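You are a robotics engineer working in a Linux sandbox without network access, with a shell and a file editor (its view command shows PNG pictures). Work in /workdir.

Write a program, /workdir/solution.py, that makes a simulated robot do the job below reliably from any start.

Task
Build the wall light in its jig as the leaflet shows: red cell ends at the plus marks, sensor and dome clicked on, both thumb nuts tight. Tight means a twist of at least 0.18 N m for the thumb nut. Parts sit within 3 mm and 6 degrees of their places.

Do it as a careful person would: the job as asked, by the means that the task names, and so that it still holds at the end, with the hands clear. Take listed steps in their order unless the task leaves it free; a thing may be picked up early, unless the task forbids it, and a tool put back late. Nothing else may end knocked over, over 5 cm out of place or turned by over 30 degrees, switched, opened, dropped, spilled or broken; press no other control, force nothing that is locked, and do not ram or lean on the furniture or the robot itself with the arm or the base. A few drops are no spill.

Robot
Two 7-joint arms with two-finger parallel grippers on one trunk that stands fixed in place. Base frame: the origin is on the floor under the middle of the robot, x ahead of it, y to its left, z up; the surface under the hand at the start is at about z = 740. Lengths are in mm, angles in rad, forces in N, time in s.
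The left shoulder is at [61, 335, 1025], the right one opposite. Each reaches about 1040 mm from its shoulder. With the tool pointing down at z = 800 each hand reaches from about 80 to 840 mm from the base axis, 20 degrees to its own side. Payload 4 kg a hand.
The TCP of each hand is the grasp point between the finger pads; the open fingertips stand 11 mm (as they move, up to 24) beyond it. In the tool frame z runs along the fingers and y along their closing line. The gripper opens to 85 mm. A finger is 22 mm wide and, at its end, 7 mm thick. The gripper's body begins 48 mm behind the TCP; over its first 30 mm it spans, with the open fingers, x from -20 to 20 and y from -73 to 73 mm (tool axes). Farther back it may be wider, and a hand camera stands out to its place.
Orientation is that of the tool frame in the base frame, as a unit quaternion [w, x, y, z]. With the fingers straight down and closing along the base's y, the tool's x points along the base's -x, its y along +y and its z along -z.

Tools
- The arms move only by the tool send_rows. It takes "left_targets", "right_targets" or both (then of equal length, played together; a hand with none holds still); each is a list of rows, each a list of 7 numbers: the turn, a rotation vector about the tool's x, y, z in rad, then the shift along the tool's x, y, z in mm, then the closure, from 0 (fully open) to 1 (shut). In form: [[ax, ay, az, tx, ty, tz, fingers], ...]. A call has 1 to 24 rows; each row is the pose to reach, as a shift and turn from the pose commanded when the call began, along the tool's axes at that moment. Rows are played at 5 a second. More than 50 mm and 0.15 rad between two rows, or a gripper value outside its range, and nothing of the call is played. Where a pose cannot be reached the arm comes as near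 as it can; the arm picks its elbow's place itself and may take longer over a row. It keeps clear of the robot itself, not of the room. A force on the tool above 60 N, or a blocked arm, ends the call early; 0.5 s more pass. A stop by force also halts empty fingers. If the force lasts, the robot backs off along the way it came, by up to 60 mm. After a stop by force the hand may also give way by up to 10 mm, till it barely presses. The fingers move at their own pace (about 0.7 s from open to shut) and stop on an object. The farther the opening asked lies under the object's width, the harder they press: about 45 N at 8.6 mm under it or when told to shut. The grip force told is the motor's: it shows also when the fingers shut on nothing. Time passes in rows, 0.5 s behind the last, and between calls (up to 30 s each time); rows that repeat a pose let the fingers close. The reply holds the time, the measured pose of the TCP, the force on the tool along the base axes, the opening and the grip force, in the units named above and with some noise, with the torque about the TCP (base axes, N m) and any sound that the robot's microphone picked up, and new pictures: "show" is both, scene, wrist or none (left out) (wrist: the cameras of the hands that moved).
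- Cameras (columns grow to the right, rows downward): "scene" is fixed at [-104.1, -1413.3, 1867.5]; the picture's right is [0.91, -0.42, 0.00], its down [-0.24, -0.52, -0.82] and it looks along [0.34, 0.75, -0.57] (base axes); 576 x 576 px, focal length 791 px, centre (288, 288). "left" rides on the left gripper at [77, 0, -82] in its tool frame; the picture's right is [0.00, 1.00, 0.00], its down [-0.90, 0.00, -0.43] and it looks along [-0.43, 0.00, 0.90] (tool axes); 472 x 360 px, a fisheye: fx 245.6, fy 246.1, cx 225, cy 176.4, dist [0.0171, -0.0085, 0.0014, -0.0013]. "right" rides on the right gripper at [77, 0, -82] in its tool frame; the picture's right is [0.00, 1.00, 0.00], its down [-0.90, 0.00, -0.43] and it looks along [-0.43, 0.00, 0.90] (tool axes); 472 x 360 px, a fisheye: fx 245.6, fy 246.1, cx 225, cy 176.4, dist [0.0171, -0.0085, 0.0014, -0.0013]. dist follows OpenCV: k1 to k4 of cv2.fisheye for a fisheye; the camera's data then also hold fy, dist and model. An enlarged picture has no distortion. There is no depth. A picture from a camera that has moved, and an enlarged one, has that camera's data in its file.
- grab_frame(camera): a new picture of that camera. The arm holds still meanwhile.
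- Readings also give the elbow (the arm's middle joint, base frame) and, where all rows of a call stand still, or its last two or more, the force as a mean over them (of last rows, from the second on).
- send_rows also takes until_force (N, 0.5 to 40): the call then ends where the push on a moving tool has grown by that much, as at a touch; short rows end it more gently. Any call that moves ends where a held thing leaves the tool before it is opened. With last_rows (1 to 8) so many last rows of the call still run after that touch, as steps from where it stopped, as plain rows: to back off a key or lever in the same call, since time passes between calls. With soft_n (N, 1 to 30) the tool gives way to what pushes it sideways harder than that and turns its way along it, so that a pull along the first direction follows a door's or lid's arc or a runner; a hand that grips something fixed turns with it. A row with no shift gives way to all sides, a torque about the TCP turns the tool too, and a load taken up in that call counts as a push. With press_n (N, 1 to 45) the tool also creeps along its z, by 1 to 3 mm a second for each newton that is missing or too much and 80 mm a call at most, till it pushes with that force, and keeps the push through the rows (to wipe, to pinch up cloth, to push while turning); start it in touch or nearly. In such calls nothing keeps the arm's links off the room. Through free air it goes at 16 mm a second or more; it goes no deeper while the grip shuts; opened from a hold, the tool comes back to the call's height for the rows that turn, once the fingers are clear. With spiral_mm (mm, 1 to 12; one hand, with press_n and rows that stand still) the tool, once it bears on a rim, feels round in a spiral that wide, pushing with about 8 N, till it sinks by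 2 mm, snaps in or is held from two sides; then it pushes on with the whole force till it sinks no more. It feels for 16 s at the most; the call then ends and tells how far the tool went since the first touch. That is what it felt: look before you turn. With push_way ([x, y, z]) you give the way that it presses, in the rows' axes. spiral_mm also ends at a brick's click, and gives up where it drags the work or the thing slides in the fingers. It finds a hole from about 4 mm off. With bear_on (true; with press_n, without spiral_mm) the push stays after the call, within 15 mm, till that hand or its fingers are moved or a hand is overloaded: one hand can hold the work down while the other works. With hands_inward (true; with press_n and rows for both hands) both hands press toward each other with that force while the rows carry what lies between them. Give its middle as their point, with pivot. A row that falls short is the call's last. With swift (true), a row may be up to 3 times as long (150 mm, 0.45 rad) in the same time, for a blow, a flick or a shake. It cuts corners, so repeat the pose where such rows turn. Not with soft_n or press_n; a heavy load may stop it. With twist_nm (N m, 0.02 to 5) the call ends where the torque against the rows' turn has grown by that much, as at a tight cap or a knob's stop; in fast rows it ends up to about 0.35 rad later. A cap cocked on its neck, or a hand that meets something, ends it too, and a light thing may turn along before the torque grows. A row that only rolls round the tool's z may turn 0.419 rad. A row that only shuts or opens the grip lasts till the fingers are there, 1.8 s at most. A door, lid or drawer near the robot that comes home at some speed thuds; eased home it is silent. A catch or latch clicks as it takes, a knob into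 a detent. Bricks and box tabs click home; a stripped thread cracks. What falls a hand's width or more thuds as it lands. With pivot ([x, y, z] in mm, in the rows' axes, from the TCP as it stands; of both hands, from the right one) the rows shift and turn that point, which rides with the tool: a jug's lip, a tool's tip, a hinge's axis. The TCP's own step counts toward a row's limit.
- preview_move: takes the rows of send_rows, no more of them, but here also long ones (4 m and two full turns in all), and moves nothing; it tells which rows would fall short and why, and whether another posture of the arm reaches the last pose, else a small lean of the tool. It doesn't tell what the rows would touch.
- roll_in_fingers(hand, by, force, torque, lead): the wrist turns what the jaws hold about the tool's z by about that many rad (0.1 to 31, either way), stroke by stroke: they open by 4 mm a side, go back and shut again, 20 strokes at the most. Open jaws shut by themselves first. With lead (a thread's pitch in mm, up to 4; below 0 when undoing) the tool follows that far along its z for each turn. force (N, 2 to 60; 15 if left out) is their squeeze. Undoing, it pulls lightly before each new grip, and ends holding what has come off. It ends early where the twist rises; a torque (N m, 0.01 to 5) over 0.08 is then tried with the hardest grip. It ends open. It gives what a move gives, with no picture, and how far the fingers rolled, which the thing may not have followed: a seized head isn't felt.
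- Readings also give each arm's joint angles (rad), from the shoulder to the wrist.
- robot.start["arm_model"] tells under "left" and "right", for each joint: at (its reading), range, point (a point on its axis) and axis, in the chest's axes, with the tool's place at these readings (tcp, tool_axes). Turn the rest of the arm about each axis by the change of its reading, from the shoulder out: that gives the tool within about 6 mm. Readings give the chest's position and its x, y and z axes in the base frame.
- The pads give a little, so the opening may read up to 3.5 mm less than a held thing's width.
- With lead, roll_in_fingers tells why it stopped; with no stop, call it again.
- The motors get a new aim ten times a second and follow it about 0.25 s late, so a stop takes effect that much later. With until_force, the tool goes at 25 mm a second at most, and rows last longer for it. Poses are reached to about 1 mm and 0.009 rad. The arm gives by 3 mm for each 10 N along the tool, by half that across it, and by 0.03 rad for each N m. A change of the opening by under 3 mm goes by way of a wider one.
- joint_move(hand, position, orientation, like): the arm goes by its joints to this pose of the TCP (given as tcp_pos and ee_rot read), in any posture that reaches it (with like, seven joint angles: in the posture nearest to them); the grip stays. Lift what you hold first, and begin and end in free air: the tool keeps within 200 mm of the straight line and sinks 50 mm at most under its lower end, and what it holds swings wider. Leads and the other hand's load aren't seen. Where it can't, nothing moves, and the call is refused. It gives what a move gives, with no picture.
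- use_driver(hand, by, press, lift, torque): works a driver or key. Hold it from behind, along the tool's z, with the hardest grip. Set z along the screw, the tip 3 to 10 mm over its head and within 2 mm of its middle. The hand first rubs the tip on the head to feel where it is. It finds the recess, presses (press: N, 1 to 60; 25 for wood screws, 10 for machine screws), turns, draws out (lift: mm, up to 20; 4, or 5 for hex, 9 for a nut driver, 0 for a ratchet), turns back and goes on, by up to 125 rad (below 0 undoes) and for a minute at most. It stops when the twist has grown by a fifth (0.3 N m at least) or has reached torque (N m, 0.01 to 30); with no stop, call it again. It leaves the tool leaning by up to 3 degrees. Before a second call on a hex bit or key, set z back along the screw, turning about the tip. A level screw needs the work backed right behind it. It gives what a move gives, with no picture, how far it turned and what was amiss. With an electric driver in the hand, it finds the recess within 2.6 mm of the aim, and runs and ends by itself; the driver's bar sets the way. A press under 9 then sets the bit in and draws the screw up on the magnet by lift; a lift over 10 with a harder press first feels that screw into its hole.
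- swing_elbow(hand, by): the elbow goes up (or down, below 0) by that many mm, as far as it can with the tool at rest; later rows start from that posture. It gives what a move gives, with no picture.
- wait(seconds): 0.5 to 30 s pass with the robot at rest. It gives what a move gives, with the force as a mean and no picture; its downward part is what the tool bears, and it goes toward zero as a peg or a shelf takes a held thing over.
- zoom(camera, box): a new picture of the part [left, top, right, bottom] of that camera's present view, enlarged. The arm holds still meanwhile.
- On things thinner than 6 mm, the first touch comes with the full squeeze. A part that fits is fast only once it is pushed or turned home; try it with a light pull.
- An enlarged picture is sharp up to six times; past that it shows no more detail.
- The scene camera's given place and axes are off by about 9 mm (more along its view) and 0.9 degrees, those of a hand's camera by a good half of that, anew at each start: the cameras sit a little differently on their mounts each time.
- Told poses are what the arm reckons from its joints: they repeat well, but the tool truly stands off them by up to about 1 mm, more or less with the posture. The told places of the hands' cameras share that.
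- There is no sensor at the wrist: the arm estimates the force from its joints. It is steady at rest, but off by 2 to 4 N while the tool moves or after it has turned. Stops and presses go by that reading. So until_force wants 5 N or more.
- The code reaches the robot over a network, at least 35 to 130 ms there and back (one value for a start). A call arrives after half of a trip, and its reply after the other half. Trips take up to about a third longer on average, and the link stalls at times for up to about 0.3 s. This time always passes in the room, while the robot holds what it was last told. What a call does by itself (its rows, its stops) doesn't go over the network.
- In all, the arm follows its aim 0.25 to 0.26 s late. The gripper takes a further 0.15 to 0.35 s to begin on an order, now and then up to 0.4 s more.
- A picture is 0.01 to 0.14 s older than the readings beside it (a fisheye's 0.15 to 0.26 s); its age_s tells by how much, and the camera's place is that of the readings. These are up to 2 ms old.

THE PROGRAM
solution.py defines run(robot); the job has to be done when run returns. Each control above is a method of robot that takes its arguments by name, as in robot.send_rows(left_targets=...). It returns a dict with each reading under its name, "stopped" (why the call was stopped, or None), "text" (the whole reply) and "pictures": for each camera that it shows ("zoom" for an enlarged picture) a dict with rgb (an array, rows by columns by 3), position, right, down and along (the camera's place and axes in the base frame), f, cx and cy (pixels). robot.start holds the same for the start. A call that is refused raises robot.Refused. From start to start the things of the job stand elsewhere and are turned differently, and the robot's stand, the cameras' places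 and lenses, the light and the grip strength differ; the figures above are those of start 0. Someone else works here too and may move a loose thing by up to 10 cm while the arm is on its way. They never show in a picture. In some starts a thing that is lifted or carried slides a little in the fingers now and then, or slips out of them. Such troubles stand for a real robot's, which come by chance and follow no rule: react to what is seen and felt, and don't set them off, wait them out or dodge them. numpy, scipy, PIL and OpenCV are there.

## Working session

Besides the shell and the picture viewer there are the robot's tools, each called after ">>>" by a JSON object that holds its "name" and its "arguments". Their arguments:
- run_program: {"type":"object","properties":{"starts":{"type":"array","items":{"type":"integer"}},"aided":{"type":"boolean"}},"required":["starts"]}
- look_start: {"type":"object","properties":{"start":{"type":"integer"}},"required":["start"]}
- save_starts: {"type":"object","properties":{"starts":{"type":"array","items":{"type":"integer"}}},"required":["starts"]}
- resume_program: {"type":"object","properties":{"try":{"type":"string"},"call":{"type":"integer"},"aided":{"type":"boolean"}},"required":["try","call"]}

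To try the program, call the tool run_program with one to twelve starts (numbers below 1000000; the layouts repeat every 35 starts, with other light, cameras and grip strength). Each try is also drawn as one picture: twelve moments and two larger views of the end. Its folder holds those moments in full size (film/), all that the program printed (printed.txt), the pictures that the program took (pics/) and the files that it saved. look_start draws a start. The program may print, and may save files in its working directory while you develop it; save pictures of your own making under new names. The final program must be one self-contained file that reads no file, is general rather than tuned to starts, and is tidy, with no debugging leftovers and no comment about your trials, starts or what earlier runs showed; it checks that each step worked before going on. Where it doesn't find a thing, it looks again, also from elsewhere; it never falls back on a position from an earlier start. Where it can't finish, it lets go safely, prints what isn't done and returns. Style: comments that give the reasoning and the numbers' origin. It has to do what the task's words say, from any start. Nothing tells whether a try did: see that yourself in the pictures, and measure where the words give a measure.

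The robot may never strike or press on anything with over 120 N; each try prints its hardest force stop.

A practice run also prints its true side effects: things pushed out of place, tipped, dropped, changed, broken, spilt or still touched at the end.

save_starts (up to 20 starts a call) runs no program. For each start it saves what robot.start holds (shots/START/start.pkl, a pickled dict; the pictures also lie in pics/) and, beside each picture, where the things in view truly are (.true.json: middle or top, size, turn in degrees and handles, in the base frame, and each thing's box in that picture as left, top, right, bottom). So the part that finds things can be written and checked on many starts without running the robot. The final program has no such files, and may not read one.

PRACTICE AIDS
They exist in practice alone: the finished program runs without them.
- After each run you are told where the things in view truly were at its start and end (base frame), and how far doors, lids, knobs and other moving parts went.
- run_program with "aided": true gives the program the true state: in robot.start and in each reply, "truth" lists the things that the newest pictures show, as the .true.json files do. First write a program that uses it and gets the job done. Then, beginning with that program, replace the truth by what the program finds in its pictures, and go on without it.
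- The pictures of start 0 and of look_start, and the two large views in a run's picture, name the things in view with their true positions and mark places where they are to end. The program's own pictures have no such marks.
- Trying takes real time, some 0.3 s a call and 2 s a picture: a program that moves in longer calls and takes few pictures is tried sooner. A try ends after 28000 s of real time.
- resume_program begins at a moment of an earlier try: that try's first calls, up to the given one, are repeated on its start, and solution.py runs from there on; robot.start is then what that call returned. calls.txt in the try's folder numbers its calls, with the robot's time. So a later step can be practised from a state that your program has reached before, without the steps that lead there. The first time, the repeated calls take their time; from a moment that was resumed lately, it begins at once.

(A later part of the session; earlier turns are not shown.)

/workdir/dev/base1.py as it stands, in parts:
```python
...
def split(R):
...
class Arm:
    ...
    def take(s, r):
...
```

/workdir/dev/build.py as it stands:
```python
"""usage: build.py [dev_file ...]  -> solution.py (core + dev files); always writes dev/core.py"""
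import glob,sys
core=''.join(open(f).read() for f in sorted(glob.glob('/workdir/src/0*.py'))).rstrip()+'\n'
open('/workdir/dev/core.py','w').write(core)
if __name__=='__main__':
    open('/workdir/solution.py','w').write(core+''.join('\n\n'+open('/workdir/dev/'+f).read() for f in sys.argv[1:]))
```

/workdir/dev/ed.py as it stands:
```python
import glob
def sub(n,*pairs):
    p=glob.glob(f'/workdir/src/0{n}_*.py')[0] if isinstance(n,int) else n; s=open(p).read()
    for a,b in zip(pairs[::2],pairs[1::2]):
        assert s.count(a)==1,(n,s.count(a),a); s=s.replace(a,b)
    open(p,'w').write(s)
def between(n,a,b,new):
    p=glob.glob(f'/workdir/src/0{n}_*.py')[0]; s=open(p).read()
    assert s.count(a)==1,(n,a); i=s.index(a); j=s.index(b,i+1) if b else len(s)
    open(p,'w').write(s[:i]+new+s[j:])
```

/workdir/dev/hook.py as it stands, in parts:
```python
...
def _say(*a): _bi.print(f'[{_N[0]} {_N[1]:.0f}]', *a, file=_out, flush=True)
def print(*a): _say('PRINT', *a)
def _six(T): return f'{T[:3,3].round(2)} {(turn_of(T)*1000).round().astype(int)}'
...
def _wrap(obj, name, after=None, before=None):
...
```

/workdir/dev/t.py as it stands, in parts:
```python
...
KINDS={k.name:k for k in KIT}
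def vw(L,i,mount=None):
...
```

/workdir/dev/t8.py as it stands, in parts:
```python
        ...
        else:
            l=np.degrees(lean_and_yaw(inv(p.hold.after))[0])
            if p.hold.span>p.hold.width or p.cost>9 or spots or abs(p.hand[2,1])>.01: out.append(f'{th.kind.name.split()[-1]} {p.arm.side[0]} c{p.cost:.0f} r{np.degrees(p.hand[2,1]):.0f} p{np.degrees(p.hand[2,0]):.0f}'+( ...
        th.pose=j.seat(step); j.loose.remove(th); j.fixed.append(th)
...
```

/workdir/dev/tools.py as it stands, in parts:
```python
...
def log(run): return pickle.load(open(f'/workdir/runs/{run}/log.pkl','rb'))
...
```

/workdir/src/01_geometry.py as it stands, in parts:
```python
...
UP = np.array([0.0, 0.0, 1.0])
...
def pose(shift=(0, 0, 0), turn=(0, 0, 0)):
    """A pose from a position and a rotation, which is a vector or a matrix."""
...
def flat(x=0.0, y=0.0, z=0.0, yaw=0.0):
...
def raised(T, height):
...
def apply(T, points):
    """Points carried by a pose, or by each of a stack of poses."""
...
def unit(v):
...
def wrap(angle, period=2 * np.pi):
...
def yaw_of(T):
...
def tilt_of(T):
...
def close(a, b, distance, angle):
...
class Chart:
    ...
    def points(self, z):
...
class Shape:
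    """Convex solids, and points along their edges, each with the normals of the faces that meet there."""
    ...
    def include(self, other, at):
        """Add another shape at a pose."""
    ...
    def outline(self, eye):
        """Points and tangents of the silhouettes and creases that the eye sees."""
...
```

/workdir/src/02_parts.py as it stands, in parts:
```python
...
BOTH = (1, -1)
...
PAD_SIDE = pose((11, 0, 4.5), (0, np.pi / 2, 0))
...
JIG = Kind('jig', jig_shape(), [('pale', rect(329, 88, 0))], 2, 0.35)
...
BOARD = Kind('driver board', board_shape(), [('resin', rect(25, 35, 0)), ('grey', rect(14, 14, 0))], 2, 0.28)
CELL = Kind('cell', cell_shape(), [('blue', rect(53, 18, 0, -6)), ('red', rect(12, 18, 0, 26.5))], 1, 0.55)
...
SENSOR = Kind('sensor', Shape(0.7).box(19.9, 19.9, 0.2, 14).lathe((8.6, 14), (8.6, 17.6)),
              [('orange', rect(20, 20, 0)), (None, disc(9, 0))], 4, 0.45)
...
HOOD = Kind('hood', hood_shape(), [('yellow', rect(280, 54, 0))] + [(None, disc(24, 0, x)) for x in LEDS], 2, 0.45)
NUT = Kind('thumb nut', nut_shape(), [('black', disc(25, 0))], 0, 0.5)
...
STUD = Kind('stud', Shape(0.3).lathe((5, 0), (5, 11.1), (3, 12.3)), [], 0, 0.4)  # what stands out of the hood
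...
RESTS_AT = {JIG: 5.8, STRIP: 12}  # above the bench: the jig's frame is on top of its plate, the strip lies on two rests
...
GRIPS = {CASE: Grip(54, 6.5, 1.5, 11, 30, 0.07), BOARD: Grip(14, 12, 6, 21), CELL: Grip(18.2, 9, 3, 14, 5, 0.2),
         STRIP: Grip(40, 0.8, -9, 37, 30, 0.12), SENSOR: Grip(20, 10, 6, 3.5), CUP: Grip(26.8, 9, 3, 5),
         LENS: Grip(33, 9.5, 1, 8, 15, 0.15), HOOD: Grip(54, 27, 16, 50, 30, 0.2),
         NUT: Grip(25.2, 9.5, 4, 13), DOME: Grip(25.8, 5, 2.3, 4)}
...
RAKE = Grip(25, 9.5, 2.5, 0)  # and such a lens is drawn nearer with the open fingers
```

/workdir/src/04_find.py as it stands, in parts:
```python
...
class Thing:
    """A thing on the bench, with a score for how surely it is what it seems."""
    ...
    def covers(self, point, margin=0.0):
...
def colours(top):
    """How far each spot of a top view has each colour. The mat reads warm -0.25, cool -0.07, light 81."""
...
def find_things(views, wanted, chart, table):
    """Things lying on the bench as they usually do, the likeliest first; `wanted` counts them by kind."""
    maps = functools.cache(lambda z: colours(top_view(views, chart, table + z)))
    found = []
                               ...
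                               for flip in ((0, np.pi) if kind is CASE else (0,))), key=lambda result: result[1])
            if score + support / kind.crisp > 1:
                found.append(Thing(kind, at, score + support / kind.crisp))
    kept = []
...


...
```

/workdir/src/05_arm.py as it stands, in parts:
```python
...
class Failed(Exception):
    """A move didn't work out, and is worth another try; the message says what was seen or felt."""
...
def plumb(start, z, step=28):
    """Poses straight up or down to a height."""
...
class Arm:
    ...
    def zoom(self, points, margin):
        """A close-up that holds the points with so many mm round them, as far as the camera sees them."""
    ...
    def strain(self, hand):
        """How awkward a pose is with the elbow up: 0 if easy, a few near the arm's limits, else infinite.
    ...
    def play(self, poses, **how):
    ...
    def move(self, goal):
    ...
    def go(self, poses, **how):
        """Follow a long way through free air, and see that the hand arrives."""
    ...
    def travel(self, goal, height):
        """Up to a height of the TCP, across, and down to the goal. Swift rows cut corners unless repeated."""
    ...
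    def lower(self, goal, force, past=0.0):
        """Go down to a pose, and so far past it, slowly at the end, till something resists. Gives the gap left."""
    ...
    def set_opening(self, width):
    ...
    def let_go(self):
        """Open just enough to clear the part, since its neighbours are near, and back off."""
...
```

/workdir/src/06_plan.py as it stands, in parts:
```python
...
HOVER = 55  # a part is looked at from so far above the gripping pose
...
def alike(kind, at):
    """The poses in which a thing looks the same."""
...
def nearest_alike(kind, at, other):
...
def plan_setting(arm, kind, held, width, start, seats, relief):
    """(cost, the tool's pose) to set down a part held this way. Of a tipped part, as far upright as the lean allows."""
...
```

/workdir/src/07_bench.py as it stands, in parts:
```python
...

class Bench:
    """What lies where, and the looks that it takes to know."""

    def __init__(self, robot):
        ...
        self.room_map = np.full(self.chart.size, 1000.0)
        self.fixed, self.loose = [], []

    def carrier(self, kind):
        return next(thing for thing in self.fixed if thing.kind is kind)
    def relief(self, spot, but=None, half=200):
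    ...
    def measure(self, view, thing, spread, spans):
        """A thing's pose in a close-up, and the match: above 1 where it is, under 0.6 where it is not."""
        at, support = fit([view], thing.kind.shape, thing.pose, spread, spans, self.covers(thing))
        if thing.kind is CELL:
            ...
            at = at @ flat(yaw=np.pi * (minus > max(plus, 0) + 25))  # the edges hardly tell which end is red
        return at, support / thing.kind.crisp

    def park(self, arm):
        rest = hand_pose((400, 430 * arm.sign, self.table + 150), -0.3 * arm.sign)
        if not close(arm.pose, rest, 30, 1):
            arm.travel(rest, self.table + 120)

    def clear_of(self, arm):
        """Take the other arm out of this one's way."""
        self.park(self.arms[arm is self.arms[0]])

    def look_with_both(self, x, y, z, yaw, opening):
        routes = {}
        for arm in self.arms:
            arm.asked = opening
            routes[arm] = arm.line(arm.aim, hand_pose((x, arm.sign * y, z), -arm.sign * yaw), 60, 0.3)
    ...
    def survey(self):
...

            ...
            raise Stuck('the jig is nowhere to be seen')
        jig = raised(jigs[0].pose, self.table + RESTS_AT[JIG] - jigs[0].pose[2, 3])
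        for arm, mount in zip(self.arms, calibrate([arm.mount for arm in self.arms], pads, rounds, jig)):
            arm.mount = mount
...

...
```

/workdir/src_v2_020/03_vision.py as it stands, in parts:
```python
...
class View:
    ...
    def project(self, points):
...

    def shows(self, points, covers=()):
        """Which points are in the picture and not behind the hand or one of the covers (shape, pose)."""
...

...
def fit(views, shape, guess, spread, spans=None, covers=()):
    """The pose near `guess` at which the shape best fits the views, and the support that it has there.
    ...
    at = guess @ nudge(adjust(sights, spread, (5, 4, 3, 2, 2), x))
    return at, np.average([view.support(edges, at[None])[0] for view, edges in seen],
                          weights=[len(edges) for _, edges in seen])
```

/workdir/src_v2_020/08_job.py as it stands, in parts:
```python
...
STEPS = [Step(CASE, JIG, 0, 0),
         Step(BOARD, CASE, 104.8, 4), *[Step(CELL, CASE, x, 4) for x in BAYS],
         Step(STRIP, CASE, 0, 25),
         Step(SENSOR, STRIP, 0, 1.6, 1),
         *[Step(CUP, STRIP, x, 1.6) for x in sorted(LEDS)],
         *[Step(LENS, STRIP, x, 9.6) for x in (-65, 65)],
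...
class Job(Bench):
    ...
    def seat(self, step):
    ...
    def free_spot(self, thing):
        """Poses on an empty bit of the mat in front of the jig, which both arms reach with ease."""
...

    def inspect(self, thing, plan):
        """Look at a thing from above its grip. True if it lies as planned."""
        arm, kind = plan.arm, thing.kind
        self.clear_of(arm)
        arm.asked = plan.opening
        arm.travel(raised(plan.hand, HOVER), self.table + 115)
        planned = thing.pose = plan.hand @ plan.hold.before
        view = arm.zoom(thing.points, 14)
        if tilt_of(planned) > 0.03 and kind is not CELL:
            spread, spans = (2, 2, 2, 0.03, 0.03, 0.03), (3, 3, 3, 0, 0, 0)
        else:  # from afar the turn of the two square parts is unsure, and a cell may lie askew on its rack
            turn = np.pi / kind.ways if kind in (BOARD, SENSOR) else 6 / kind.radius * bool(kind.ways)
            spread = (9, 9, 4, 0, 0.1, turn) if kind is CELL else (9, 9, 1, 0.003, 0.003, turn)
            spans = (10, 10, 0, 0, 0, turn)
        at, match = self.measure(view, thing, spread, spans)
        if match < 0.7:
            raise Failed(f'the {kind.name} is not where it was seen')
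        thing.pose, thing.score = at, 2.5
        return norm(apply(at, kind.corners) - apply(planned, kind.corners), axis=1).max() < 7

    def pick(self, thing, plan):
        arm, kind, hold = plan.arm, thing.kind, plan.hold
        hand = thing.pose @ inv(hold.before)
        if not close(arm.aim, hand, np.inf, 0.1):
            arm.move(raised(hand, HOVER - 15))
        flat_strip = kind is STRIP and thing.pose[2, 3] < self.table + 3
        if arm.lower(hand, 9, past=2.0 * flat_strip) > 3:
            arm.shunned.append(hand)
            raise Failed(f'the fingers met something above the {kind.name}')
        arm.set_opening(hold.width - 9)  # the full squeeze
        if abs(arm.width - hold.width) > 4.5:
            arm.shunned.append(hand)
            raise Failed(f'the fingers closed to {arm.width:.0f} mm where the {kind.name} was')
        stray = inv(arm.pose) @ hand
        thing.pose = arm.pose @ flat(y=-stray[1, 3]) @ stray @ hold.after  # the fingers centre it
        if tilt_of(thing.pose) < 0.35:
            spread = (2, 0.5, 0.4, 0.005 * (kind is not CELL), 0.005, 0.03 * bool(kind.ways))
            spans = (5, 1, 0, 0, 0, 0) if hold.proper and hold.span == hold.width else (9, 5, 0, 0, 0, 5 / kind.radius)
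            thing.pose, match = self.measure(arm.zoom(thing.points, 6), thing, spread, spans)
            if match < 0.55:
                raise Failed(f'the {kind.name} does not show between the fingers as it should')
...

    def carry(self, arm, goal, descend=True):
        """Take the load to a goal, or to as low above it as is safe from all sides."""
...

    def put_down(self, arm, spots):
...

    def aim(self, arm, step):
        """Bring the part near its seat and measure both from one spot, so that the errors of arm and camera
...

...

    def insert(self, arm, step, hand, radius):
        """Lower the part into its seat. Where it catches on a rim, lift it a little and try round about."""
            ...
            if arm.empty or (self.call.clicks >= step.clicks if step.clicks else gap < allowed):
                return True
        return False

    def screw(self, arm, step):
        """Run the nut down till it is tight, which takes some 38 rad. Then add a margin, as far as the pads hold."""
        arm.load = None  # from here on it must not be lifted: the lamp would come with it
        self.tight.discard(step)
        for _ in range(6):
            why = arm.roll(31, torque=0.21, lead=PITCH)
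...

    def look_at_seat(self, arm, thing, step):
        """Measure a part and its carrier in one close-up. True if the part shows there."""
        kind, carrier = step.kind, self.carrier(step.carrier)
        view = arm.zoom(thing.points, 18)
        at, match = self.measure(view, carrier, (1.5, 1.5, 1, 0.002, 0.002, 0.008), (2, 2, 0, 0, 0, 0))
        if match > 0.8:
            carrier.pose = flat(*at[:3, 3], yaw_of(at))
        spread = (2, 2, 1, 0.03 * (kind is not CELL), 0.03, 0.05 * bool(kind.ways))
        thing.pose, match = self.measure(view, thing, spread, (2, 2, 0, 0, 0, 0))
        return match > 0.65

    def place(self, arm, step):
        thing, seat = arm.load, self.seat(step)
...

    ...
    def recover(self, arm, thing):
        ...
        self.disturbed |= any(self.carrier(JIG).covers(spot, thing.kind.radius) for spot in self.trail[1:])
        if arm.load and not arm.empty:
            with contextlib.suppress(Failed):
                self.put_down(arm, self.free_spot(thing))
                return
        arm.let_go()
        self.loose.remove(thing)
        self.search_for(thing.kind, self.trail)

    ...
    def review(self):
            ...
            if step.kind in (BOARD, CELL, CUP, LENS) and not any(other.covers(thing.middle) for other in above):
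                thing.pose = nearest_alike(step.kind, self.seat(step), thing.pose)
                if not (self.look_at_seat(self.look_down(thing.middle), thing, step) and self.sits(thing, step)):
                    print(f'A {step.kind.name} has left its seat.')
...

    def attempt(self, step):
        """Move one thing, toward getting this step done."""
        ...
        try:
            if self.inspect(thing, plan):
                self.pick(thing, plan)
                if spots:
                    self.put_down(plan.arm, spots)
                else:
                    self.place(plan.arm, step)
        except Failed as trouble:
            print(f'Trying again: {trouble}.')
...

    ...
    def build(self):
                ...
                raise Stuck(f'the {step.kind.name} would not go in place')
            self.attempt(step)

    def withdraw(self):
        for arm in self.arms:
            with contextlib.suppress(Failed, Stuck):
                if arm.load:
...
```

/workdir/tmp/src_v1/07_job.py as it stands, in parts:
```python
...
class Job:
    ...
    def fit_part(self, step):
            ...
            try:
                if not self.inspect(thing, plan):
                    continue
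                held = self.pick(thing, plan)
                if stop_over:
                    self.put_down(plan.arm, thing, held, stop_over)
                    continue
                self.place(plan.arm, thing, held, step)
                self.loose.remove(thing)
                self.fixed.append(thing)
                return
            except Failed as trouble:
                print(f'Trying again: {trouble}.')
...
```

```bash
cd /workdir/dev; cat > t19.py <<'E'
from t import *
import glob,collections
R=collections.defaultdict(list)
for run in sys.argv[1:]:
    L=log(run); calls=sorted(L['snaps'])
    for n,f in enumerate(L['fits']):
        s=f['spread']
        if not(s[4]==0.002 and s[0] in(2,1.5)): continue
        c=max(k for k in calls if k<L['views'][f['view']]['call']); snap=L['snaps'][c]
        step=next(st for k,st in enumerate(STEPS) if k not in snap['done'])
        j=Job.__new__(Job); j.loose=[]; j.fixed=[Thing(KINDS[a],p) for a,p,fx in snap['things'] if a=='jig']
        for k,i in sorted(snap['done'].items()): st=STEPS[k]; j.fixed.append(Thing(st.kind,nearest_alike(st.kind,j.seat(st),snap['things'][i][1])))
        if KINDS[f['kind']] is not step.carrier: continue
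        view=vw(L,f['view']); known=flat(*j.seat(step)[:3,3]); t0=time.time()
        load=min(((KINDS[a].shape,p) for a,p in f['others'] if a==step.kind.name),key=lambda o:norm(o[1][:3,3]-apply(view.hand,(0,0,20))))
        lamp=Shape()
        for t in j.fixed: lamp.include(t.kind.shape,inv(known)@t.pose)
        seen,m=fit([view],lamp,known,(2,2,1.5,.002,.002,.008),(4,4,1.5,0,0,0),[load]); err=seen@inv(known)
        view.pose,view.hand=inv(err)@view.pose,inv(err)@view.hand
        car=j.carrier(step.carrier); j.loose=[Thing(step.kind,inv(err)@load[1])]
        at,m2=fit([view],car.kind.shape,car.pose,(.7,.7,.3,0,0,.004),(1.3,1.3,0,0,0,0),j.covers(car))
        sp=lambda T:apply(T,(step.x,0,step.z))
        d=sp(err@at)-sp(f['at']); rel=sp(at)-sp(car.pose); dy=wrap(yaw_of(err@at)-yaw_of(f['at']),np.pi)*1000
        if abs(wrap(yaw_of(at)-yaw_of(f['at'])))>1: d=sp(err@at)-sp(f['at']@flat(yaw=np.pi))
        R[step.kind.name,s[0]].append((m,m2,*abs(rel),rel[2],*abs(d),abs(dy),time.time()-t0))
        if norm(d[:2])>0.6 or m<0.3 or m2<0.3: print(run,n,'v',f['view'],step.kind.name,s[0],f'{m:.2f} {m2:.2f} old {f["match"]*car.kind.crisp:.2f}','err',(seen-known)[:3,3].round(1),'rel',rel.round(1),'d',d.round(1),round(dy))
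for k,v in R.items(): v=np.array(v); print(k,len(v),v[:,:2].min(0).round(2),np.median(v,0).round(2))
E
python t19.py 020_start0 020_start21 > ../tmp/a.txt & python t19.py 020_start26 020_start18 | head -50 | cut -c1-150; wait; cat ../tmp/a.txt
```

```text
020_start26 62 v 48 reflector cup 2 0.35 0.49 old 0.48 err [1.8 0.4 1.2] rel [0.1 0.  0. ] d [-0.   1.1  1.1] 4
020_start26 76 v 56 reflector cup 2 0.47 0.53 old 0.51 err [ 0.4 -0.8 -2.2] rel [-0.1  0.2 -0.1] d [-0.  -1.  -0.9] 0
020_start26 84 v 61 reflector cup 1.5 0.38 0.44 old 0.71 err [-0.4  1.1 -0.7] rel [-0.1  0.2  0. ] d [-0.1  1.4  2.4] -1
020_start26 90 v 64 reflector cup 2 0.34 0.42 old 0.62 err [ 0.5  1.1 -2. ] rel [-0.6  0.5 -0.1] d [2.7 4.6 0.4] 12
020_start26 91 v 65 reflector cup 1.5 0.45 0.68 old 0.61 err [-1.2 -0.4 -3.6] rel [-0.4  0.  -0. ] d [ 0.2  4.4 -1.3] 2
020_start26 97 v 68 reflector cup 2 0.46 0.61 old 0.28 err [-0.3 -0.1  0.6] rel [-0.2 -0.   0. ] d [0.4 5.2 2.9] 6
020_start26 100 v 69 reflector cup 2 0.46 0.60 old 0.27 err [-0.4 -0.3  1. ] rel [-0.4 -0.1 -0. ] d [0.1 5.2 3.2] 6
020_start26 101 v 70 reflector cup 1.5 0.41 0.79 old 0.53 err [-1.4 -0.5  0.4] rel [ 0.4 -0.1 -0. ] d [0.5 4.8 2.3] 3
020_start26 103 v 74 reflector cup 1.5 0.53 0.61 old 0.67 err [-0.9 -1.   0.1] rel [ 0.2  0.  -0. ] d [0.8 4.4 1.9] 1
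020_start26 105 v 78 reflector cup 1.5 0.50 0.67 old 0.59 err [ 1.  -0.4  0.1] rel [-0.3  0.3 -0. ] d [0.3 3.4 1.4] 3
020_start26 115 v 86 reflector cup 2 0.38 0.22 old 0.47 err [ 0.1 -0.4 -0. ] rel [ 0.4 -0.1  0. ] d [0.1 0.4 0.7] 6
020_start26 123 v 91 reflector cup 1.5 0.48 0.76 old 0.79 err [0.2 0.3 0. ] rel [-0.  -0.7  0.1] d [-0.   1.3  0. ] 1
020_start26 129 v 95 lens 2 0.41 0.65 old 0.60 err [-1.  -1.2 -1.6] rel [-0.1 -0.5 -0. ] d [ 0.5  0.4 -1.4] -6
020_start26 130 v 96 lens 1.5 0.49 0.67 old 0.53 err [-0.1  0.6 -1.2] rel [ 0.1  0.  -0.1] d [ 0.1  1.6 -0.5] -3
020_start26 143 v 105 hood 2 0.39 0.49 old 0.44 err [-1.3 -1.9 -2.2] rel [ 0.2 -0.2 -0. ] d [ 0.6 -1.7 -1.7] -3
020_start26 144 v 106 hood 1.5 0.67 0.00 old 0.00 err [-0.6 -0.1 -2.5] rel [0. 0. 0.] d [ 1.   0.2 -2. ] 0
020_start26 151 v 111 hood 1.5 0.63 0.00 old 0.00 err [-0.7  0.2  0.2] rel [0. 0. 0.] d [0.1 0.6 0.4] 2
020_start26 178 v 143 thumb nut 2 0.36 0.41 old 0.50 err [-0.1  0.5 -0. ] rel [ 0.7 -0.5  0.1] d [0.5 0.4 0.6] 4
020_start18 43 v 41 lamp strip 2 0.33 0.27 old 0.25 err [ 0.1 -1.4 -1.2] rel [ 0.  -0.1 -0. ] d [-1.9 -0.5 -0.6] 13
020_start18 46 v 43 lamp strip 2 0.05 0.03 old 0.03 err [0.5 0.  1.2] rel [-0.2 -0.4  0.1] d [-3.2  1.4  1.2] 9
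020_start18 47 v 47 lamp strip 1.5 0.11 0.03 old 0.03 err [-1.2 -1.   0.5] rel [ 0.5  1.  -0.1] d [-1.7  3.   0.3] 13
020_start18 49 v 53 lamp strip 1.5 0.02 -0.00 old 0.00 err [-1.9  1.  -0.5] rel [ 0.3  0.  -0. ] d [-4.4  1.8  0.1] 10
020_start18 51 v 82 lamp strip 1.5 0.02 0.00 old -0.00 err [-1.5 -0.1 -0.7] rel [ 0.1 -0.  -0. ] d [-4.6  1.5 -0.1] 14
020_start18 53 v 109 lamp strip 1.5 0.08 0.01 old 0.03 err [-0.4  0.3  0.1] rel [0.1 0.6 0.1] d [-0.6  3.3  1.2] 6
('back case', 2) 2 [0.69 0.7 ] [0.7  0.7  0.02 0.04 0.05 0.05 0.15 0.15 0.24 0.28 0.05]
('back case', 1.5) 2 [0.71 0.69] [0.72 0.69 0.04 0.01 0.04 0.04 0.02 0.03 0.14 0.16 0.05]
('driver board', 2) 2 [0.41 0.46] [0.42 0.48 0.05 0.04 0.05 0.04 0.08 0.14 0.4  2.12 0.1 ]
('driver board', 1.5) 2 [0.45 0.48] [0.47 0.52 0.01 0.02 0.01 0.01 0.   0.01 0.02 0.15 0.11]
('cell', 2) 6 [0.42 0.41] [0.48 0.53 0.01 0.01 0.01 0.   0.   0.02 0.04 0.29 0.09]
('cell', 1.5) 6 [0.49 0.53] [ 0.5   0.54  0.01  0.02  0.02 -0.    0.    0.02  0.04  0.17  0.12]
('lamp strip', 2) 3 [0.05 0.03] [0.33 0.27 0.17 0.15 0.05 0.05 1.91 0.45 0.58 8.6  0.13]
('lamp strip', 1.5) 5 [ 0.02 -0.  ] [ 0.08  0.01  0.16  0.07  0.03 -0.    1.72  1.78  0.3   9.65  0.12]
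('sensor', 2) 1 [0.52 0.6 ] [0.52 0.6  0.01 0.01 0.03 0.03 0.07 0.   0.23 0.53 0.09]
('sensor', 1.5) 1 [0.49 0.55] [0.49 0.55 0.   0.   0.03 0.03 0.01 0.   0.01 1.11 0.08]
('reflector cup', 2) 10 [0.34 0.22] [ 0.46  0.49  0.25  0.13  0.02 -0.01  0.06  0.69  0.77  5.94  0.16]
('reflector cup', 1.5) 13 [0.37 0.41] [ 0.5   0.61  0.16  0.16  0.02 -0.    0.14  0.28  0.87  2.22  0.11]
('lens', 2) 2 [0.41 0.65] [ 0.45  0.68  0.08  0.55  0.04 -0.    0.26  0.27  0.87  5.96  0.1 ]
('lens', 1.5) 2 [0.49 0.63] [ 0.53  0.65  0.07  0.33  0.08 -0.04  0.09  0.88  0.61  1.45  0.11]
('hood', 2) 2 [0.39 0.49] [0.42 0.51 0.27 0.16 0.05 0.   0.5  0.86 0.95 4.25 0.14]
('hood', 1.5) 2 [0.63 0.  ] [0.65 0.   0.   0.   0.   0.   0.57 0.44 1.23 1.15 0.12]
('dome', 2) 3 [0.45 0.46] [ 0.46  0.46  0.02  0.    0.03 -0.03  0.06  0.01  0.19  2.82  0.11]
('dome', 1.5) 1 [0.6  0.68] [ 0.6   0.68  0.    0.01  0.01 -0.01  0.01  0.02  0.05  0.7   0.12]
('thumb nut', 2) 2 [0.36 0.41] [0.42 0.53 0.45 0.73 0.05 0.   0.49 0.28 1.11 3.98 0.19]
('thumb nut', 1.5) 2 [0.39 0.47] [0.45 0.61 0.17 0.03 0.01 0.01 0.15 0.05 0.58 5.65 0.21]
020_start0 53 v 42 reflector cup 2 0.39 0.46 old 0.59 err [0.2 0.1 1.4] rel [ 0.3 -0.5 -0. ] d [0.1 0.8 1.1] -3
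020_start0 104 v 80 lens 1.5 0.46 0.73 old 0.68 err [ 0.3 -1.7  0.7] rel [ 0.5 -0.  -0. ] d [-0.1  1.  -0.6] -3
020_start0 110 v 84 hood 2 0.40 0.50 old 0.52 err [ 0.2 -1.9 -2. ] rel [ 0.3 -0.1  0. ] d [-1.2  0.  -2.2] 0
020_start0 111 v 85 hood 1.5 0.55 0.00 old 0.00 err [-0.  -0.8  0.2] rel [0. 0. 0.] d [-1.7  1.3  0.1] -1
020_start21 40 v 35 lamp strip 1.5 0.56 0.63 old 0.54 err [ 0.5 -0.5  0.2] rel [ 0.2 -0.4  0. ] d [ 0.  -0.9 -0.2] 0
020_start21 60 v 46 reflector cup 2 0.48 0.50 old 0.48 err [3.3 1.3 1.7] rel [ 0.  -0.5  0.1] d [0.4 1.5 1.5] -1
020_start21 61 v 47 reflector cup 1.5 0.67 0.71 old 0.60 err [2.8 0.5 2. ] rel [ 0.  -0.4  0.1] d [0.2 0.8 1.1] -1
020_start21 82 v 59 reflector cup 1.5 0.50 0.63 old 0.74 err [ 3.1 -0.7  0.8] rel [ 0.1 -0.1  0.1] d [-0.1 -0.7 -1. ] -3
020_start21 88 v 62 reflector cup 2 0.41 0.37 old 0.55 err [ 2.4 -1.3 -0.4] rel [-0.2 -0.1  0. ] d [-0.6 -1.2 -2.1] -3
020_start21 96 v 68 lens 1.5 0.44 0.67 old 0.74 err [ 2.8 -1.1  1.4] rel [0.4 0.2 0. ] d [-0.1 -1.4 -0.9] 1
020_start21 109 v 77 hood 2 0.44 0.56 old 0.50 err [3.8 0.8 1.5] rel [-0.3 -0.2  0. ] d [ 0.8 -0.4 -0.9] -5
020_start21 110 v 78 hood 1.5 0.49 0.00 old 0.00 err [2.2 2.  1.6] rel [0. 0. 0.] d [-0.4  0.9 -0.8] 4
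020_start21 125 v 90 thumb nut 2 0.34 0.69 old 0.67 err [2.1 0.7 0. ] rel [ 0. -0.  0.] d [-0.7 -0.2 -2. ] -1
020_start21 132 v 94 thumb nut 2 0.40 0.69 old 0.67 err [ 0.9  1.6 -0.8] rel [0.3 0.1 0. ] d [-0.4  1.  -1.7] 3
('back case', 2) 2 [0.67 0.68] [0.69 0.7  0.01 0.02 0.02 0.01 0.06 0.04 0.06 0.15 0.05]
('back case', 1.5) 2 [0.66 0.66] [ 0.69  0.7   0.02  0.    0.   -0.    0.02  0.02  0.08  0.15  0.06]
('driver board', 2) 2 [0.48 0.46] [0.52 0.53 0.02 0.04 0.02 0.02 0.03 0.14 0.05 2.01 0.09]
('driver board', 1.5) 2 [0.46 0.46] [0.48 0.49 0.01 0.02 0.03 0.02 0.01 0.02 0.05 0.4  0.13]
('cell', 2) 6 [0.44 0.43] [ 0.52  0.53  0.01  0.01  0.03 -0.01  0.    0.04  0.07  0.2   0.09]
('cell', 1.5) 6 [0.46 0.53] [ 0.51  0.55  0.01  0.02  0.03 -0.03  0.    0.02  0.04  0.16  0.12]
('lamp strip', 2) 2 [0.43 0.41] [0.44 0.42 0.02 0.09 0.04 0.03 0.   0.   0.03 0.08 0.16]
('lamp strip', 1.5) 2 [0.56 0.63] [0.6  0.63 0.1  0.38 0.06 0.06 0.01 0.51 0.18 0.16 0.14]
('sensor', 2) 2 [0.45 0.56] [0.49 0.59 0.04 0.03 0.04 0.04 0.06 0.06 0.24 1.06 0.11]
('sensor', 1.5) 2 [0.41 0.54] [0.45 0.55 0.01 0.01 0.04 0.04 0.   0.   0.01 0.87 0.09]
('reflector cup', 2) 12 [0.38 0.37] [0.49 0.47 0.11 0.2  0.03 0.   0.11 0.37 0.53 3.31 0.1 ]
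('reflector cup', 1.5) 12 [0.32 0.49] [0.51 0.65 0.06 0.32 0.06 0.06 0.03 0.23 0.36 1.22 0.1 ]
('lens', 2) 4 [0.4  0.51] [0.42 0.6  0.39 0.43 0.02 0.02 0.17 0.04 0.24 2.22 0.17]
('lens', 1.5) 4 [0.44 0.67] [0.47 0.71 0.37 0.18 0.05 0.01 0.07 0.54 0.58 1.02 0.19]
('hood', 2) 2 [0.4 0.5] [0.42 0.53 0.33 0.15 0.01 0.01 0.97 0.24 1.57 2.69 0.12]
('hood', 1.5) 2 [0.49 0.  ] [0.52 0.   0.   0.   0.   0.   1.08 1.12 0.45 2.78 0.08]
('dome', 2) 2 [0.57 0.6 ] [0.58 0.61 0.01 0.02 0.04 0.04 0.   0.13 0.23 0.62 0.14]
('dome', 1.5) 2 [0.53 0.58] [0.53 0.59 0.13 0.57 0.09 0.07 0.07 0.42 1.27 1.69 0.16]
('thumb nut', 2) 4 [0.34 0.66] [0.48 0.69 0.08 0.02 0.01 0.01 0.39 0.24 1.46 0.64 0.19]
('thumb nut', 1.5) 4 [0.45 0.68] [ 0.53  0.7   0.03  0.04  0.02 -0.02  0.13  0.07  0.4   1.73  0.14]
```

```bash
cd /workdir/dev; python - <<'E'
from ed import *
sub(3,'''    def shows(self, points, covers=()):''','''    def at_height(self, at, z):
        """A measured pose moved to its known height along the line from the camera to the pads,
        since along that line both the camera's place and a thing's distance are least sure."""
        line = (self.hand @ PAD_SIDE - self.pose)[:3, 3]
        return pose(line * (z - at[2, 3]) / line[2]) @ at

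    def shows(self, points, covers=()):''')
sub(4,'''            if score + support / kind.crisp > 1:
                found.append(Thing(kind, at, score + support / kind.crisp))''','''            if score + support / kind.crisp > 1:
                found.append(Thing(kind, raised(at, guess[2, 3] - at[2, 3]), score + support / kind.crisp))''')
sub(7,'''        jig = raised(jigs[0].pose, self.table + RESTS_AT[JIG] - jigs[0].pose[2, 3])
''','','pads, rounds, jig))','pads, rounds, jigs[0].pose))',
'''class Bench:''','''SHOWS = 0.3  # in a close-up a thing's edges get a support of 0.45 to 0.8 where it is, and up to 0.2 by chance


class Bench:''',
'''        """A thing's pose in a close-up, and the match: above 1 where it is, under 0.6 where it is not."""
''','''        """A thing's pose in a close-up, and the support that it has there."""
''','''        return at, support / thing.kind.crisp
''','''        return at, support

    def register(self, view, spot, part):
        """Correct a view's pose so that the jig and all that is seated in it, behind a loose part, show where they are
        known to be. Together they can't be taken for each other. Gives the error of arm and camera at that spot."""
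        lamp, known = Shape(), flat(*spot)
        for thing in self.fixed:
            lamp.include(thing.kind.shape, inv(known) @ thing.pose)
        seen, support = fit([view], lamp, known, (2, 2, 1, 0.002, 0.002, 0.008), (5, 5, 1.5, 0, 0, 0), [(part.kind.shape, part.pose)])
        if support < 0.6 * SHOWS:
            raise Failed('the lamp does not show in its jig as it should')
        error = seen @ inv(known)
        view.pose, view.hand = inv(error) @ view.pose, inv(error) @ view.hand
        return error
''')
between(8,'    def inspect(','    def carry(','''    def inspect(self, thing, plan):
        """Look at a thing from above its grip. True if it lies as planned."""
        arm, kind = plan.arm, thing.kind
        self.clear_of(arm)
        arm.asked = plan.opening
        arm.travel(raised(plan.hand, HOVER), self.table + 115)
        planned = thing.pose = plan.hand @ plan.hold.held
        view, level = arm.zoom(thing.points, 14), tilt_of(planned) < 0.03 and kind is not CELL
        turn = np.pi / kind.ways if kind in (BOARD, SENSOR) else 6 / kind.radius * bool(kind.ways)  # unsure from afar
        if level or kind is CELL:  # a cell may lie askew on its rack
            spread, spans = (9, 9, 2, 0.003, 0.003, turn) if level else (9, 9, 4, 0, 0.1, turn), (10, 10, 0, 0, 0, turn)
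        else:
            spread, spans = (2, 2, 2, 0.03, 0.03, 0.03), (3, 3, 3, 0, 0, 0)
        at, support = self.measure(view, thing, spread, spans)
        if kind.radius > 100:
            at, support = fit_lengthwise([view], kind.shape, at, self.covers(thing))
        if support < SHOWS:
            self.mistaken.append(Thing(kind, planned))
            raise Failed(f'the {kind.name} is not where it was seen')
        thing.pose, thing.score = view.at_height(at, planned[2, 3]) if level else at, 2.5
        return norm(apply(thing.pose, kind.corners) - apply(planned, kind.corners), axis=1).max() < 7

    def reach_for(self, thing, plan):
        arm, hand = plan.arm, thing.pose @ inv(plan.hold.held)
        if not close(arm.aim, hand, np.inf, 0.1):
            arm.move(raised(hand, HOVER - 15))
        if arm.lower(hand, 9) > 3:
            arm.shunned.append(hand)
            raise Failed(f'the fingers met something above the {thing.kind.name}')
        return hand

    def draw_nearer(self, thing, plan):
        arm, hand = plan.arm, self.reach_for(thing, plan)
        way = -unit(hand[:3, 2] * (1, 1, 0))
        arm.play([pose(way * distance) @ hand for distance in range(5, 60, 5)], until_force=8)
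        thing.pose = pose(way * ((arm.pose - hand)[:3, 3] @ way - 5)) @ thing.pose  # the fingers began 5 mm behind it
        arm.move(pose(5 * UP - 6 * way) @ arm.aim)
        arm.let_go()

    def pick(self, thing, plan):
        arm, kind, hold = plan.arm, thing.kind, plan.hold
        hand = self.reach_for(thing, plan)
        arm.set_opening(hold.grip.width - 9)  # the full squeeze
        if abs(arm.width - hold.grip.width) > 4.5:
            arm.shunned.append(hand)
            raise Failed(f'the fingers closed to {arm.width:.0f} mm where the {kind.name} was')
        stray = inv(arm.pose) @ hand
        thing.pose = arm.pose @ flat(y=-stray[1, 3]) @ stray @ hold.held  # the fingers centre it
        if tilt_of(thing.pose) < 0.35:
            view = arm.zoom(thing.points, 6)
            spread = (2, 0.5, 1, 0.01 * (kind is not CELL), 0.005, 0.03 * bool(kind.ways))
            at, support = self.measure(view, thing, spread, (5, 1, 0, 0, 0, 0) if hold.proper else (9, 5, 0, 0, 0, 5 / kind.radius))
            if support < 0.8 * SHOWS:
                raise Failed(f'the {kind.name} does not show between the fingers as it should')
            thing.pose = view.at_height(at, thing.pose[2, 3])
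        arm.load, arm.held = thing, inv(arm.pose) @ thing.pose

''')
between(8,'    def aim(','    def insert(','''    def see_seat(self, view, step, part):
        """Measure a step's carrier, which has a little play on its own seat. Gives the view's error, as `register` does."""
        error, carrier = self.register(view, self.seat(step)[:3, 3], part), self.carrier(step.carrier)
        for below in (below for below in self.done if below.kind is step.carrier):
            middle = nearest_alike(below.kind, self.seat(below), carrier.pose)
            at, support = fit([view], below.kind.shape, middle, (0.7, 0.7, 0.3, 0, 0, 0.004), (1.3, 1.3, 0, 0, 0, 0), self.covers(carrier))
            if support > 0.6 * SHOWS:
                carrier.pose = raised(at, middle[2, 3] - at[2, 3])
        return error

    def aim(self, arm, step):
        """Bring the part near its seat and measure both from one spot, so that the errors of arm and camera
        cancel. Gives the hand's pose that seats the part."""
        thing, kind, seat = arm.load, step.kind, self.seat(step)
        _, hand = plan_setting(arm, kind, arm.held, arm.width, arm.pose, alike(kind, seat), self.relief(seat[:3, 3], thing))
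        above = raised(hand, GRIPS[kind].entry + 20)
        spot = apply(seat, [(x, y, 0) for x in np.linspace(-1, 1, 15) * (kind.radius + 10) for y in (-27, 27)])
        if kind.radius > 40:  # a long part would hide its seat, so it is held to one side
            sides = [flat((100 if kind is HOOD else 85) * side, -kind.radius / 3 * np.sign(hand[1, 0])) @ above for side in BOTH]
            self.carry(arm, min(sides, key=lambda at: arm.strain(at) + abs(at[0, 3] - arm.pose[0, 3]) / 100), False)
            views = [arm.zoom(thing.points, 8), arm.zoom(spot, 15)]
        else:
            self.carry(arm, above)
            views = [arm.zoom(np.r_[thing.points, spot], 4)]
        self.check_hold(arm, views[0], 8)
        error, seat = self.see_seat(views[-1], step, thing), self.seat(step)
        if kind is NUT:  # the stud has play in the hood's hole
            seat = fit(views, STUD.shape, seat, (0.7, 0.7, 0, 0, 0, 0), (1.5, 1.5, 0, 0, 0, 0), [(NUT.shape, thing.pose)])[0]
        return nearest_alike(kind, views[-1].at_height(error @ seat, seat[2, 3]), thing.pose) @ inv(arm.held)

    def check_hold(self, arm, view, doubt):
        """Measure the part in the hand, whose ends may have slid by `doubt` mm. Its depth and pitch show poorly,
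        so they are kept unless it clearly has."""
        thing, kind = arm.load, arm.load.kind
        roll, turn = kind is not CELL, 0.03 * bool(kind.ways)
        thing.pose = arm.pose @ arm.held @ flat(yaw=0 if kind.ways else yaw_of(inv(arm.held)))
        kept, support = self.measure(view, thing, (1, 0.5, 1, 0.005 * roll, 0.005, turn), None)
        # It can only slide along the pads and swivel between them.
        order = [0, 1, 2, 3, 4, 5] if abs(thing.pose[:3, 1] @ arm.pose[:3, 1]) > 0.7 else [1, 0, 2, 4, 3, 5]
        slid, better = self.measure(view, thing, np.take((5, 1, 5, 0.05 * roll, 0.2, turn), order),
                                    np.take((10, 1, 7, 0, doubt / (kind.radius + 15), 0), order))
        if max(support, better) < SHOWS:
            raise Failed(f'the {kind.name} does not show in the hand as it should')
        thing.pose = slid if better > support + 0.06 else view.at_height(kept, thing.pose[2, 3])
        arm.held = inv(arm.pose) @ thing.pose

''')
sub(8,'''                return True
        return False

    def screw''','''                return True
        # A part that caught at one end has swivelled in the fingers: lift it well clear, and see how it hangs.
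        arm.go(plumb(arm.aim, hand[2, 3] + 1.5 * GRIPS[step.kind].entry + 15, 10))
        arm.load.pose = arm.pose @ arm.held
        self.check_hold(arm, arm.zoom(arm.load.points, 20), 8 + GRIPS[step.kind].entry / 2)
        return False

    def screw''','''        self.check_hold(arm, views[0], 8)''','''        self.check_hold(arm, views[0], 8)''')
between(8,'    def look_at_seat(','    def place(','''    def look_at_seat(self, arm, thing, step):
        """Measure a part and its carrier in one close-up. True if the part shows there."""
        kind, thing.pose = step.kind, nearest_alike(step.kind, self.seat(step), thing.pose)
        view = arm.zoom(thing.points, 18)
        self.see_seat(view, step, thing)
        spread = (2, 2, 1, 0.03 * (kind is not CELL), 0.03, 0.05 * bool(kind.ways))
        thing.pose, support = self.measure(view, thing, spread, (3, 3, 1, 0, 0, 0))
        return support > SHOWS

''')
sub(8,'''        if arm.load and not arm.empty:
            with contextlib.suppress(Failed):
                self.put_down(arm, self.free_spot(thing))
                return
        arm.let_go()''','''        if arm.load and not arm.empty:
            with contextlib.suppress(Failed):
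                self.put_down(arm, self.free_spot(thing))
                return
        if arm.load and not arm.empty:
            arm.lower(raised(arm.aim, self.table - thing.points[:, 2].min()), 6)
        arm.let_go()''','''                thing.pose = nearest_alike(step.kind, self.seat(step), thing.pose)
''','','''            if self.inspect(thing, plan):
                self.pick(thing, plan)
                if spots:
                    self.put_down(plan.arm, spots)
                else:
                    self.place(plan.arm, step)
''','''            if not self.inspect(thing, plan):
                return
            if plan.hold.grip is RAKE:
                self.draw_nearer(thing, plan)
                return
            self.pick(thing, plan)
            if spots:
                self.put_down(plan.arm, spots)
            else:
                self.place(plan.arm, step)
''','''            self.attempt(step)
''','''            try:
                self.attempt(step)
            except Failed as trouble:
                print(f'Trying again: {trouble}.')
''')
sub(7,'''        self.fixed, self.loose = [], []
''','''        self.fixed, self.loose = [], []
        self.mistaken = []  # things that a close-up didn't bear out
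''')
between(3,'''    return at, np.average([view.support''',None,'''    return at, np.average([view.support(edges, at[None])[0] for view, edges in seen],
                          weights=[len(edges) for _, edges in seen])


def fit_lengthwise(views, shape, guess, covers):
    """A long part's sides fit anywhere along it, and its holes or LEDs every 31 mm: find where most of it fits."""
    def evidence(result):
        return (result[1] - 0.3) * sum(len(view.outline(shape, result[0], covers)) for view in views)
    return max((fit(views, shape, guess @ flat(shift), (9, 1, 1, 0.01, 0.01, 0.01), (13, 1, 0, 0, 0, 0), covers)
                for shift in range(-93, 94, 31)), key=evidence)


''')
E
sed -i 's/p.hold.after/p.hold.held/g' hook.py t8.py; sed -i "s/p.hold.span>p.hold.width/p.hold.grip is not GRIPS[th.kind]/g; s/span{p.hold.span:.0f}/w{p.hold.grip.width:.0f}/" t8.py
cat >> hook.py <<'E'
_wrap(Job, 'register', lambda r, b, job, v, spot, part: _say(f'  reg v{v.id} err={(apply(r, spot) - spot).round(1)} {yaw_of(r)*1000:.0f} m={_LAST[0]:.2f}'))
_LAST = [0]
_wrap(globals(), 'fit', lambda r, b, *a, **k: _LAST.__setitem__(0, r[1]))
_wrap(Job, 'see_seat', lambda r, b, job, v, step, part: _say(f'  carrier d={_six(inv(b) @ job.seat(step))} m={_LAST[0]:.2f}'), lambda job, v, step, part: job.seat(step))
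E
(python t8.py 0 > ../tmp/a.txt &  sleep 2; python t8.py 1 > ../tmp/b.txt; wait); sort -n ../tmp/a.txt ../tmp/b.txt | awk 'NF>3'
```

```text
0 [532 -60] cell l c5 r4 p0 | lens r c12 r0 p22 STOP w25
1 [532 140] lens r c14 r5 p-22
2 [532  90] lens r c7 r3 p0
3 [582 140] board l c9 r0 p17
4 [582 -10] strip l c7 r-2 p11 | lens r c6 r3 p0
6 [532  40] cell l c11 r8 p6
7 [532 -10] lens r c11 r0 p-22
8 [582  40] strip l c5 r-2 p0 | lens r c11 r6 p11
9 [534  27] board l c4 r0 p6 STOP
10 [532 -60] board l c10 r0 p11
12 [582  90] strip l c4 r-2 p0 | lens r c8 r6 p0
13 [582  90] board l c4 r0 p11 STOP | lens l c9 r0 p22
15 [582  90] strip l c4 r-2 p0
16 [532  40] cell l c6 r-4 p-0
17 [532  90] cell l c10 r8 p0
18 [632 -60] case l c16 r0 p17 STOP w19 [861. 332. 771.] | board l c1 r0 p0 STOP | strip l c17 r0 p22 w25 [815.  40. 755.]
19 [582  90] board l c11 r0 p17 | strip l c4 r-2 p0
20 [532  40] cell l c9 r4 p6 | lens r c12 r3 p22
21 [532  90] lens r c16 r5 p-22 [ 803. -164.  745.]
23 [532 140] lens r c14 r8 p11
26 [582 140] board l c7 r0 p22 STOP | lens r c8 r3 p11 | lens l c11 r-3 p22
27 [532  40] lens r c10 r6 p11
28 [582 -10] strip l c7 r-2 p11
29 [582  90] case l c4 r-3 p0 | strip l c4 r-2 p0 | lens l c11 r0 p22
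31 [587  76] strip l c5 r-2 p0 | sensor l c12 r0 p22
34 [582  40] board l c5 r0 p17 STOP | cell l c7 r4 p0 | strip l c5 r-2 p0
```

```bash
cd /workdir/dev; cat > t20.py <<'E'
from t import *
import glob
def cols(v,kind,at):
    m=np.zeros(v.rgb.shape[:2],np.uint8); cv2.fillConvexPoly(m,cv2.convexHull(v.project(apply(at,kind.corners)).astype(np.int32)),1)
    r,g,b=v.rgb.transpose(2,0,1); mat=(g>1.3*r+5)&(g>b); gain=np.array([58,100,86])/np.median(v.rgb[mat],0) if mat.mean()>0.02 else 1.
    c=colours((v.rgb*gain).astype(np.float32)); return c[kind.paint[0][0]][m>0].mean()
for d in sorted(sum((glob.glob(f'/workdir/runs/{a}_*') for a in sys.argv[1:]),[])):
    run=d.split('/')[-1]; L=log(run); o=[]
    for k,e in enumerate(L['exams'][:14]):
        kind=KINDS[e['kind']]; w={'sensor':'sensor block'}.get(e['kind'],e['kind'].split()[-1])
        tr=[np.array(t['centre']) for t in e['truth'] or [] if w in t['name']]
        if e['at'] is not None:
            vs=[vw(L,i) for i in e['views']]; th=Thing(kind,e['at']); ok=any(norm(c-th.middle)<5 for c in tr)
            s=np.mean([v.support(v.outline(kind.shape,e['at']),e['at'][None])[0] for v in vs])
            o.append(f"{k}{w[:6]}:{'ok' if ok else 'FALSE'},{s/kind.crisp:.2f},c{np.mean([cols(v,kind,e['at']) for v in vs]):.2f}")
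        elif any(norm((c-e['spot'])[:2])<30 for c in tr): o.append(f'{k}{w}:MISS')
    print(run,*o)
E
python t20.py 017 020
```

```text
017_start1 0sensor:ok,1.19,c0.77 1cup:ok,1.05,c0.98 2hood:ok,1.38,c0.88 3lens:FALSE,1.01,c0.98 4lens:FALSE,0.86,c0.77 5lens:FALSE,0.90,c0.78 6lens:FALSE,0.81,c0.82 7lens:FALSE,0.82,c0.81 8lens:FALSE,0.82,c0.66 9lens:FALSE,0.93,c0.97 10lens:FALSE,0.91,c0.83 11lens:FALSE,0.88,c0.82 12lens:FALSE,0.85,c0.66 13lens:FALSE,0.90,c0.77
017_start13
017_start18 0case:ok,1.08,c0.87 1case:ok,1.21,c0.87 2case:ok,1.12,c0.92 3case:ok,1.12,c0.88 4case:ok,1.18,c0.92 5case:ok,1.15,c0.92 6case:ok,1.14,c0.91 7case:ok,1.18,c0.92 8case:ok,1.18,c0.92 9case:ok,1.19,c0.92 10case:ok,1.14,c0.92 11case:ok,1.17,c0.92 12case:ok,1.19,c0.92 13case:ok,1.16,c0.92
017_start9 0strip:MISS
020_start0 0cup:ok,0.69,c0.66 1lens:ok,1.05,c0.96 2nut:FALSE,0.65,c0.86
020_start18 0board:ok,1.76,c0.28 1strip:ok,1.76,c0.87 3board:FALSE,0.98,c0.00 6cell:MISS 13cell:MISS
020_start21 0nut:FALSE,1.30,c0.82
020_start23 0cup:ok,0.79,c0.67 1lens:ok,1.16,c0.97
020_start26 0cup:ok,1.00,c0.95 1cup:ok,0.89,c0.95 2cup:ok,1.00,c0.95 3dome:FALSE,0.67,c0.70 4nut:FALSE,0.64,c0.80 5nut:FALSE,0.57,c0.79 6nut:FALSE,0.58,c0.80 7nut:FALSE,0.85,c0.80 8nut:FALSE,0.35,c0.88
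020_start34 0cell:ok,0.56,c0.74
020_start6 0hood:MISS 4hood:FALSE,0.83,c0.69 13lens:MISS
020_start9 1strip:ok,1.71,c0.91 2strip:ok,1.61,c0.90 3strip:ok,1.59,c0.91 4strip:ok,1.62,c0.90 5strip:ok,1.64,c0.91 6strip:ok,1.65,c0.90 7strip:ok,1.66,c0.91 8strip:ok,1.56,c0.90 9strip:ok,1.68,c0.90 10strip:ok,1.67,c0.90 11strip:ok,1.64,c0.90 12strip:ok,1.51,c0.90 13strip:ok,1.71,c0.90
```

```bash
cd /workdir/dev; python t13.py 020_start26 4 5 8 & (sleep 3; python t13.py 017_start9 0); wait;  python t13.py 020_start6 0 4
```

```text
020_start26 4 thumb nut [ 570. -334.  748.] [ 571.  -332.4  747.3] tilt=0 m=0.86 [] 1s
020_start26 5 thumb nut [ 572. -331.  747.] [ 571.7 -332.   747.3] tilt=0 m=1.12 [] 1s
020_start26 8 thumb nut [757. 537. 748.] [756.1 537.5 747.3] tilt=0 m=0.77 [] 1s
017_start9 0 lamp strip [708. 113. 755.] [708.1 112.4 754.5] tilt=1 m=1.70 [([708.0, 113.0, 755.0], 0)] 14s
020_start6 0 hood [ 619. -195.  760.] None [([620.0, -196.0, 761.0], 0)] 12s
020_start6 4 hood [ 616. -117.  748.] [ 619.4 -164.9  760.4] tilt=0 m=0.94 [] 10s
```

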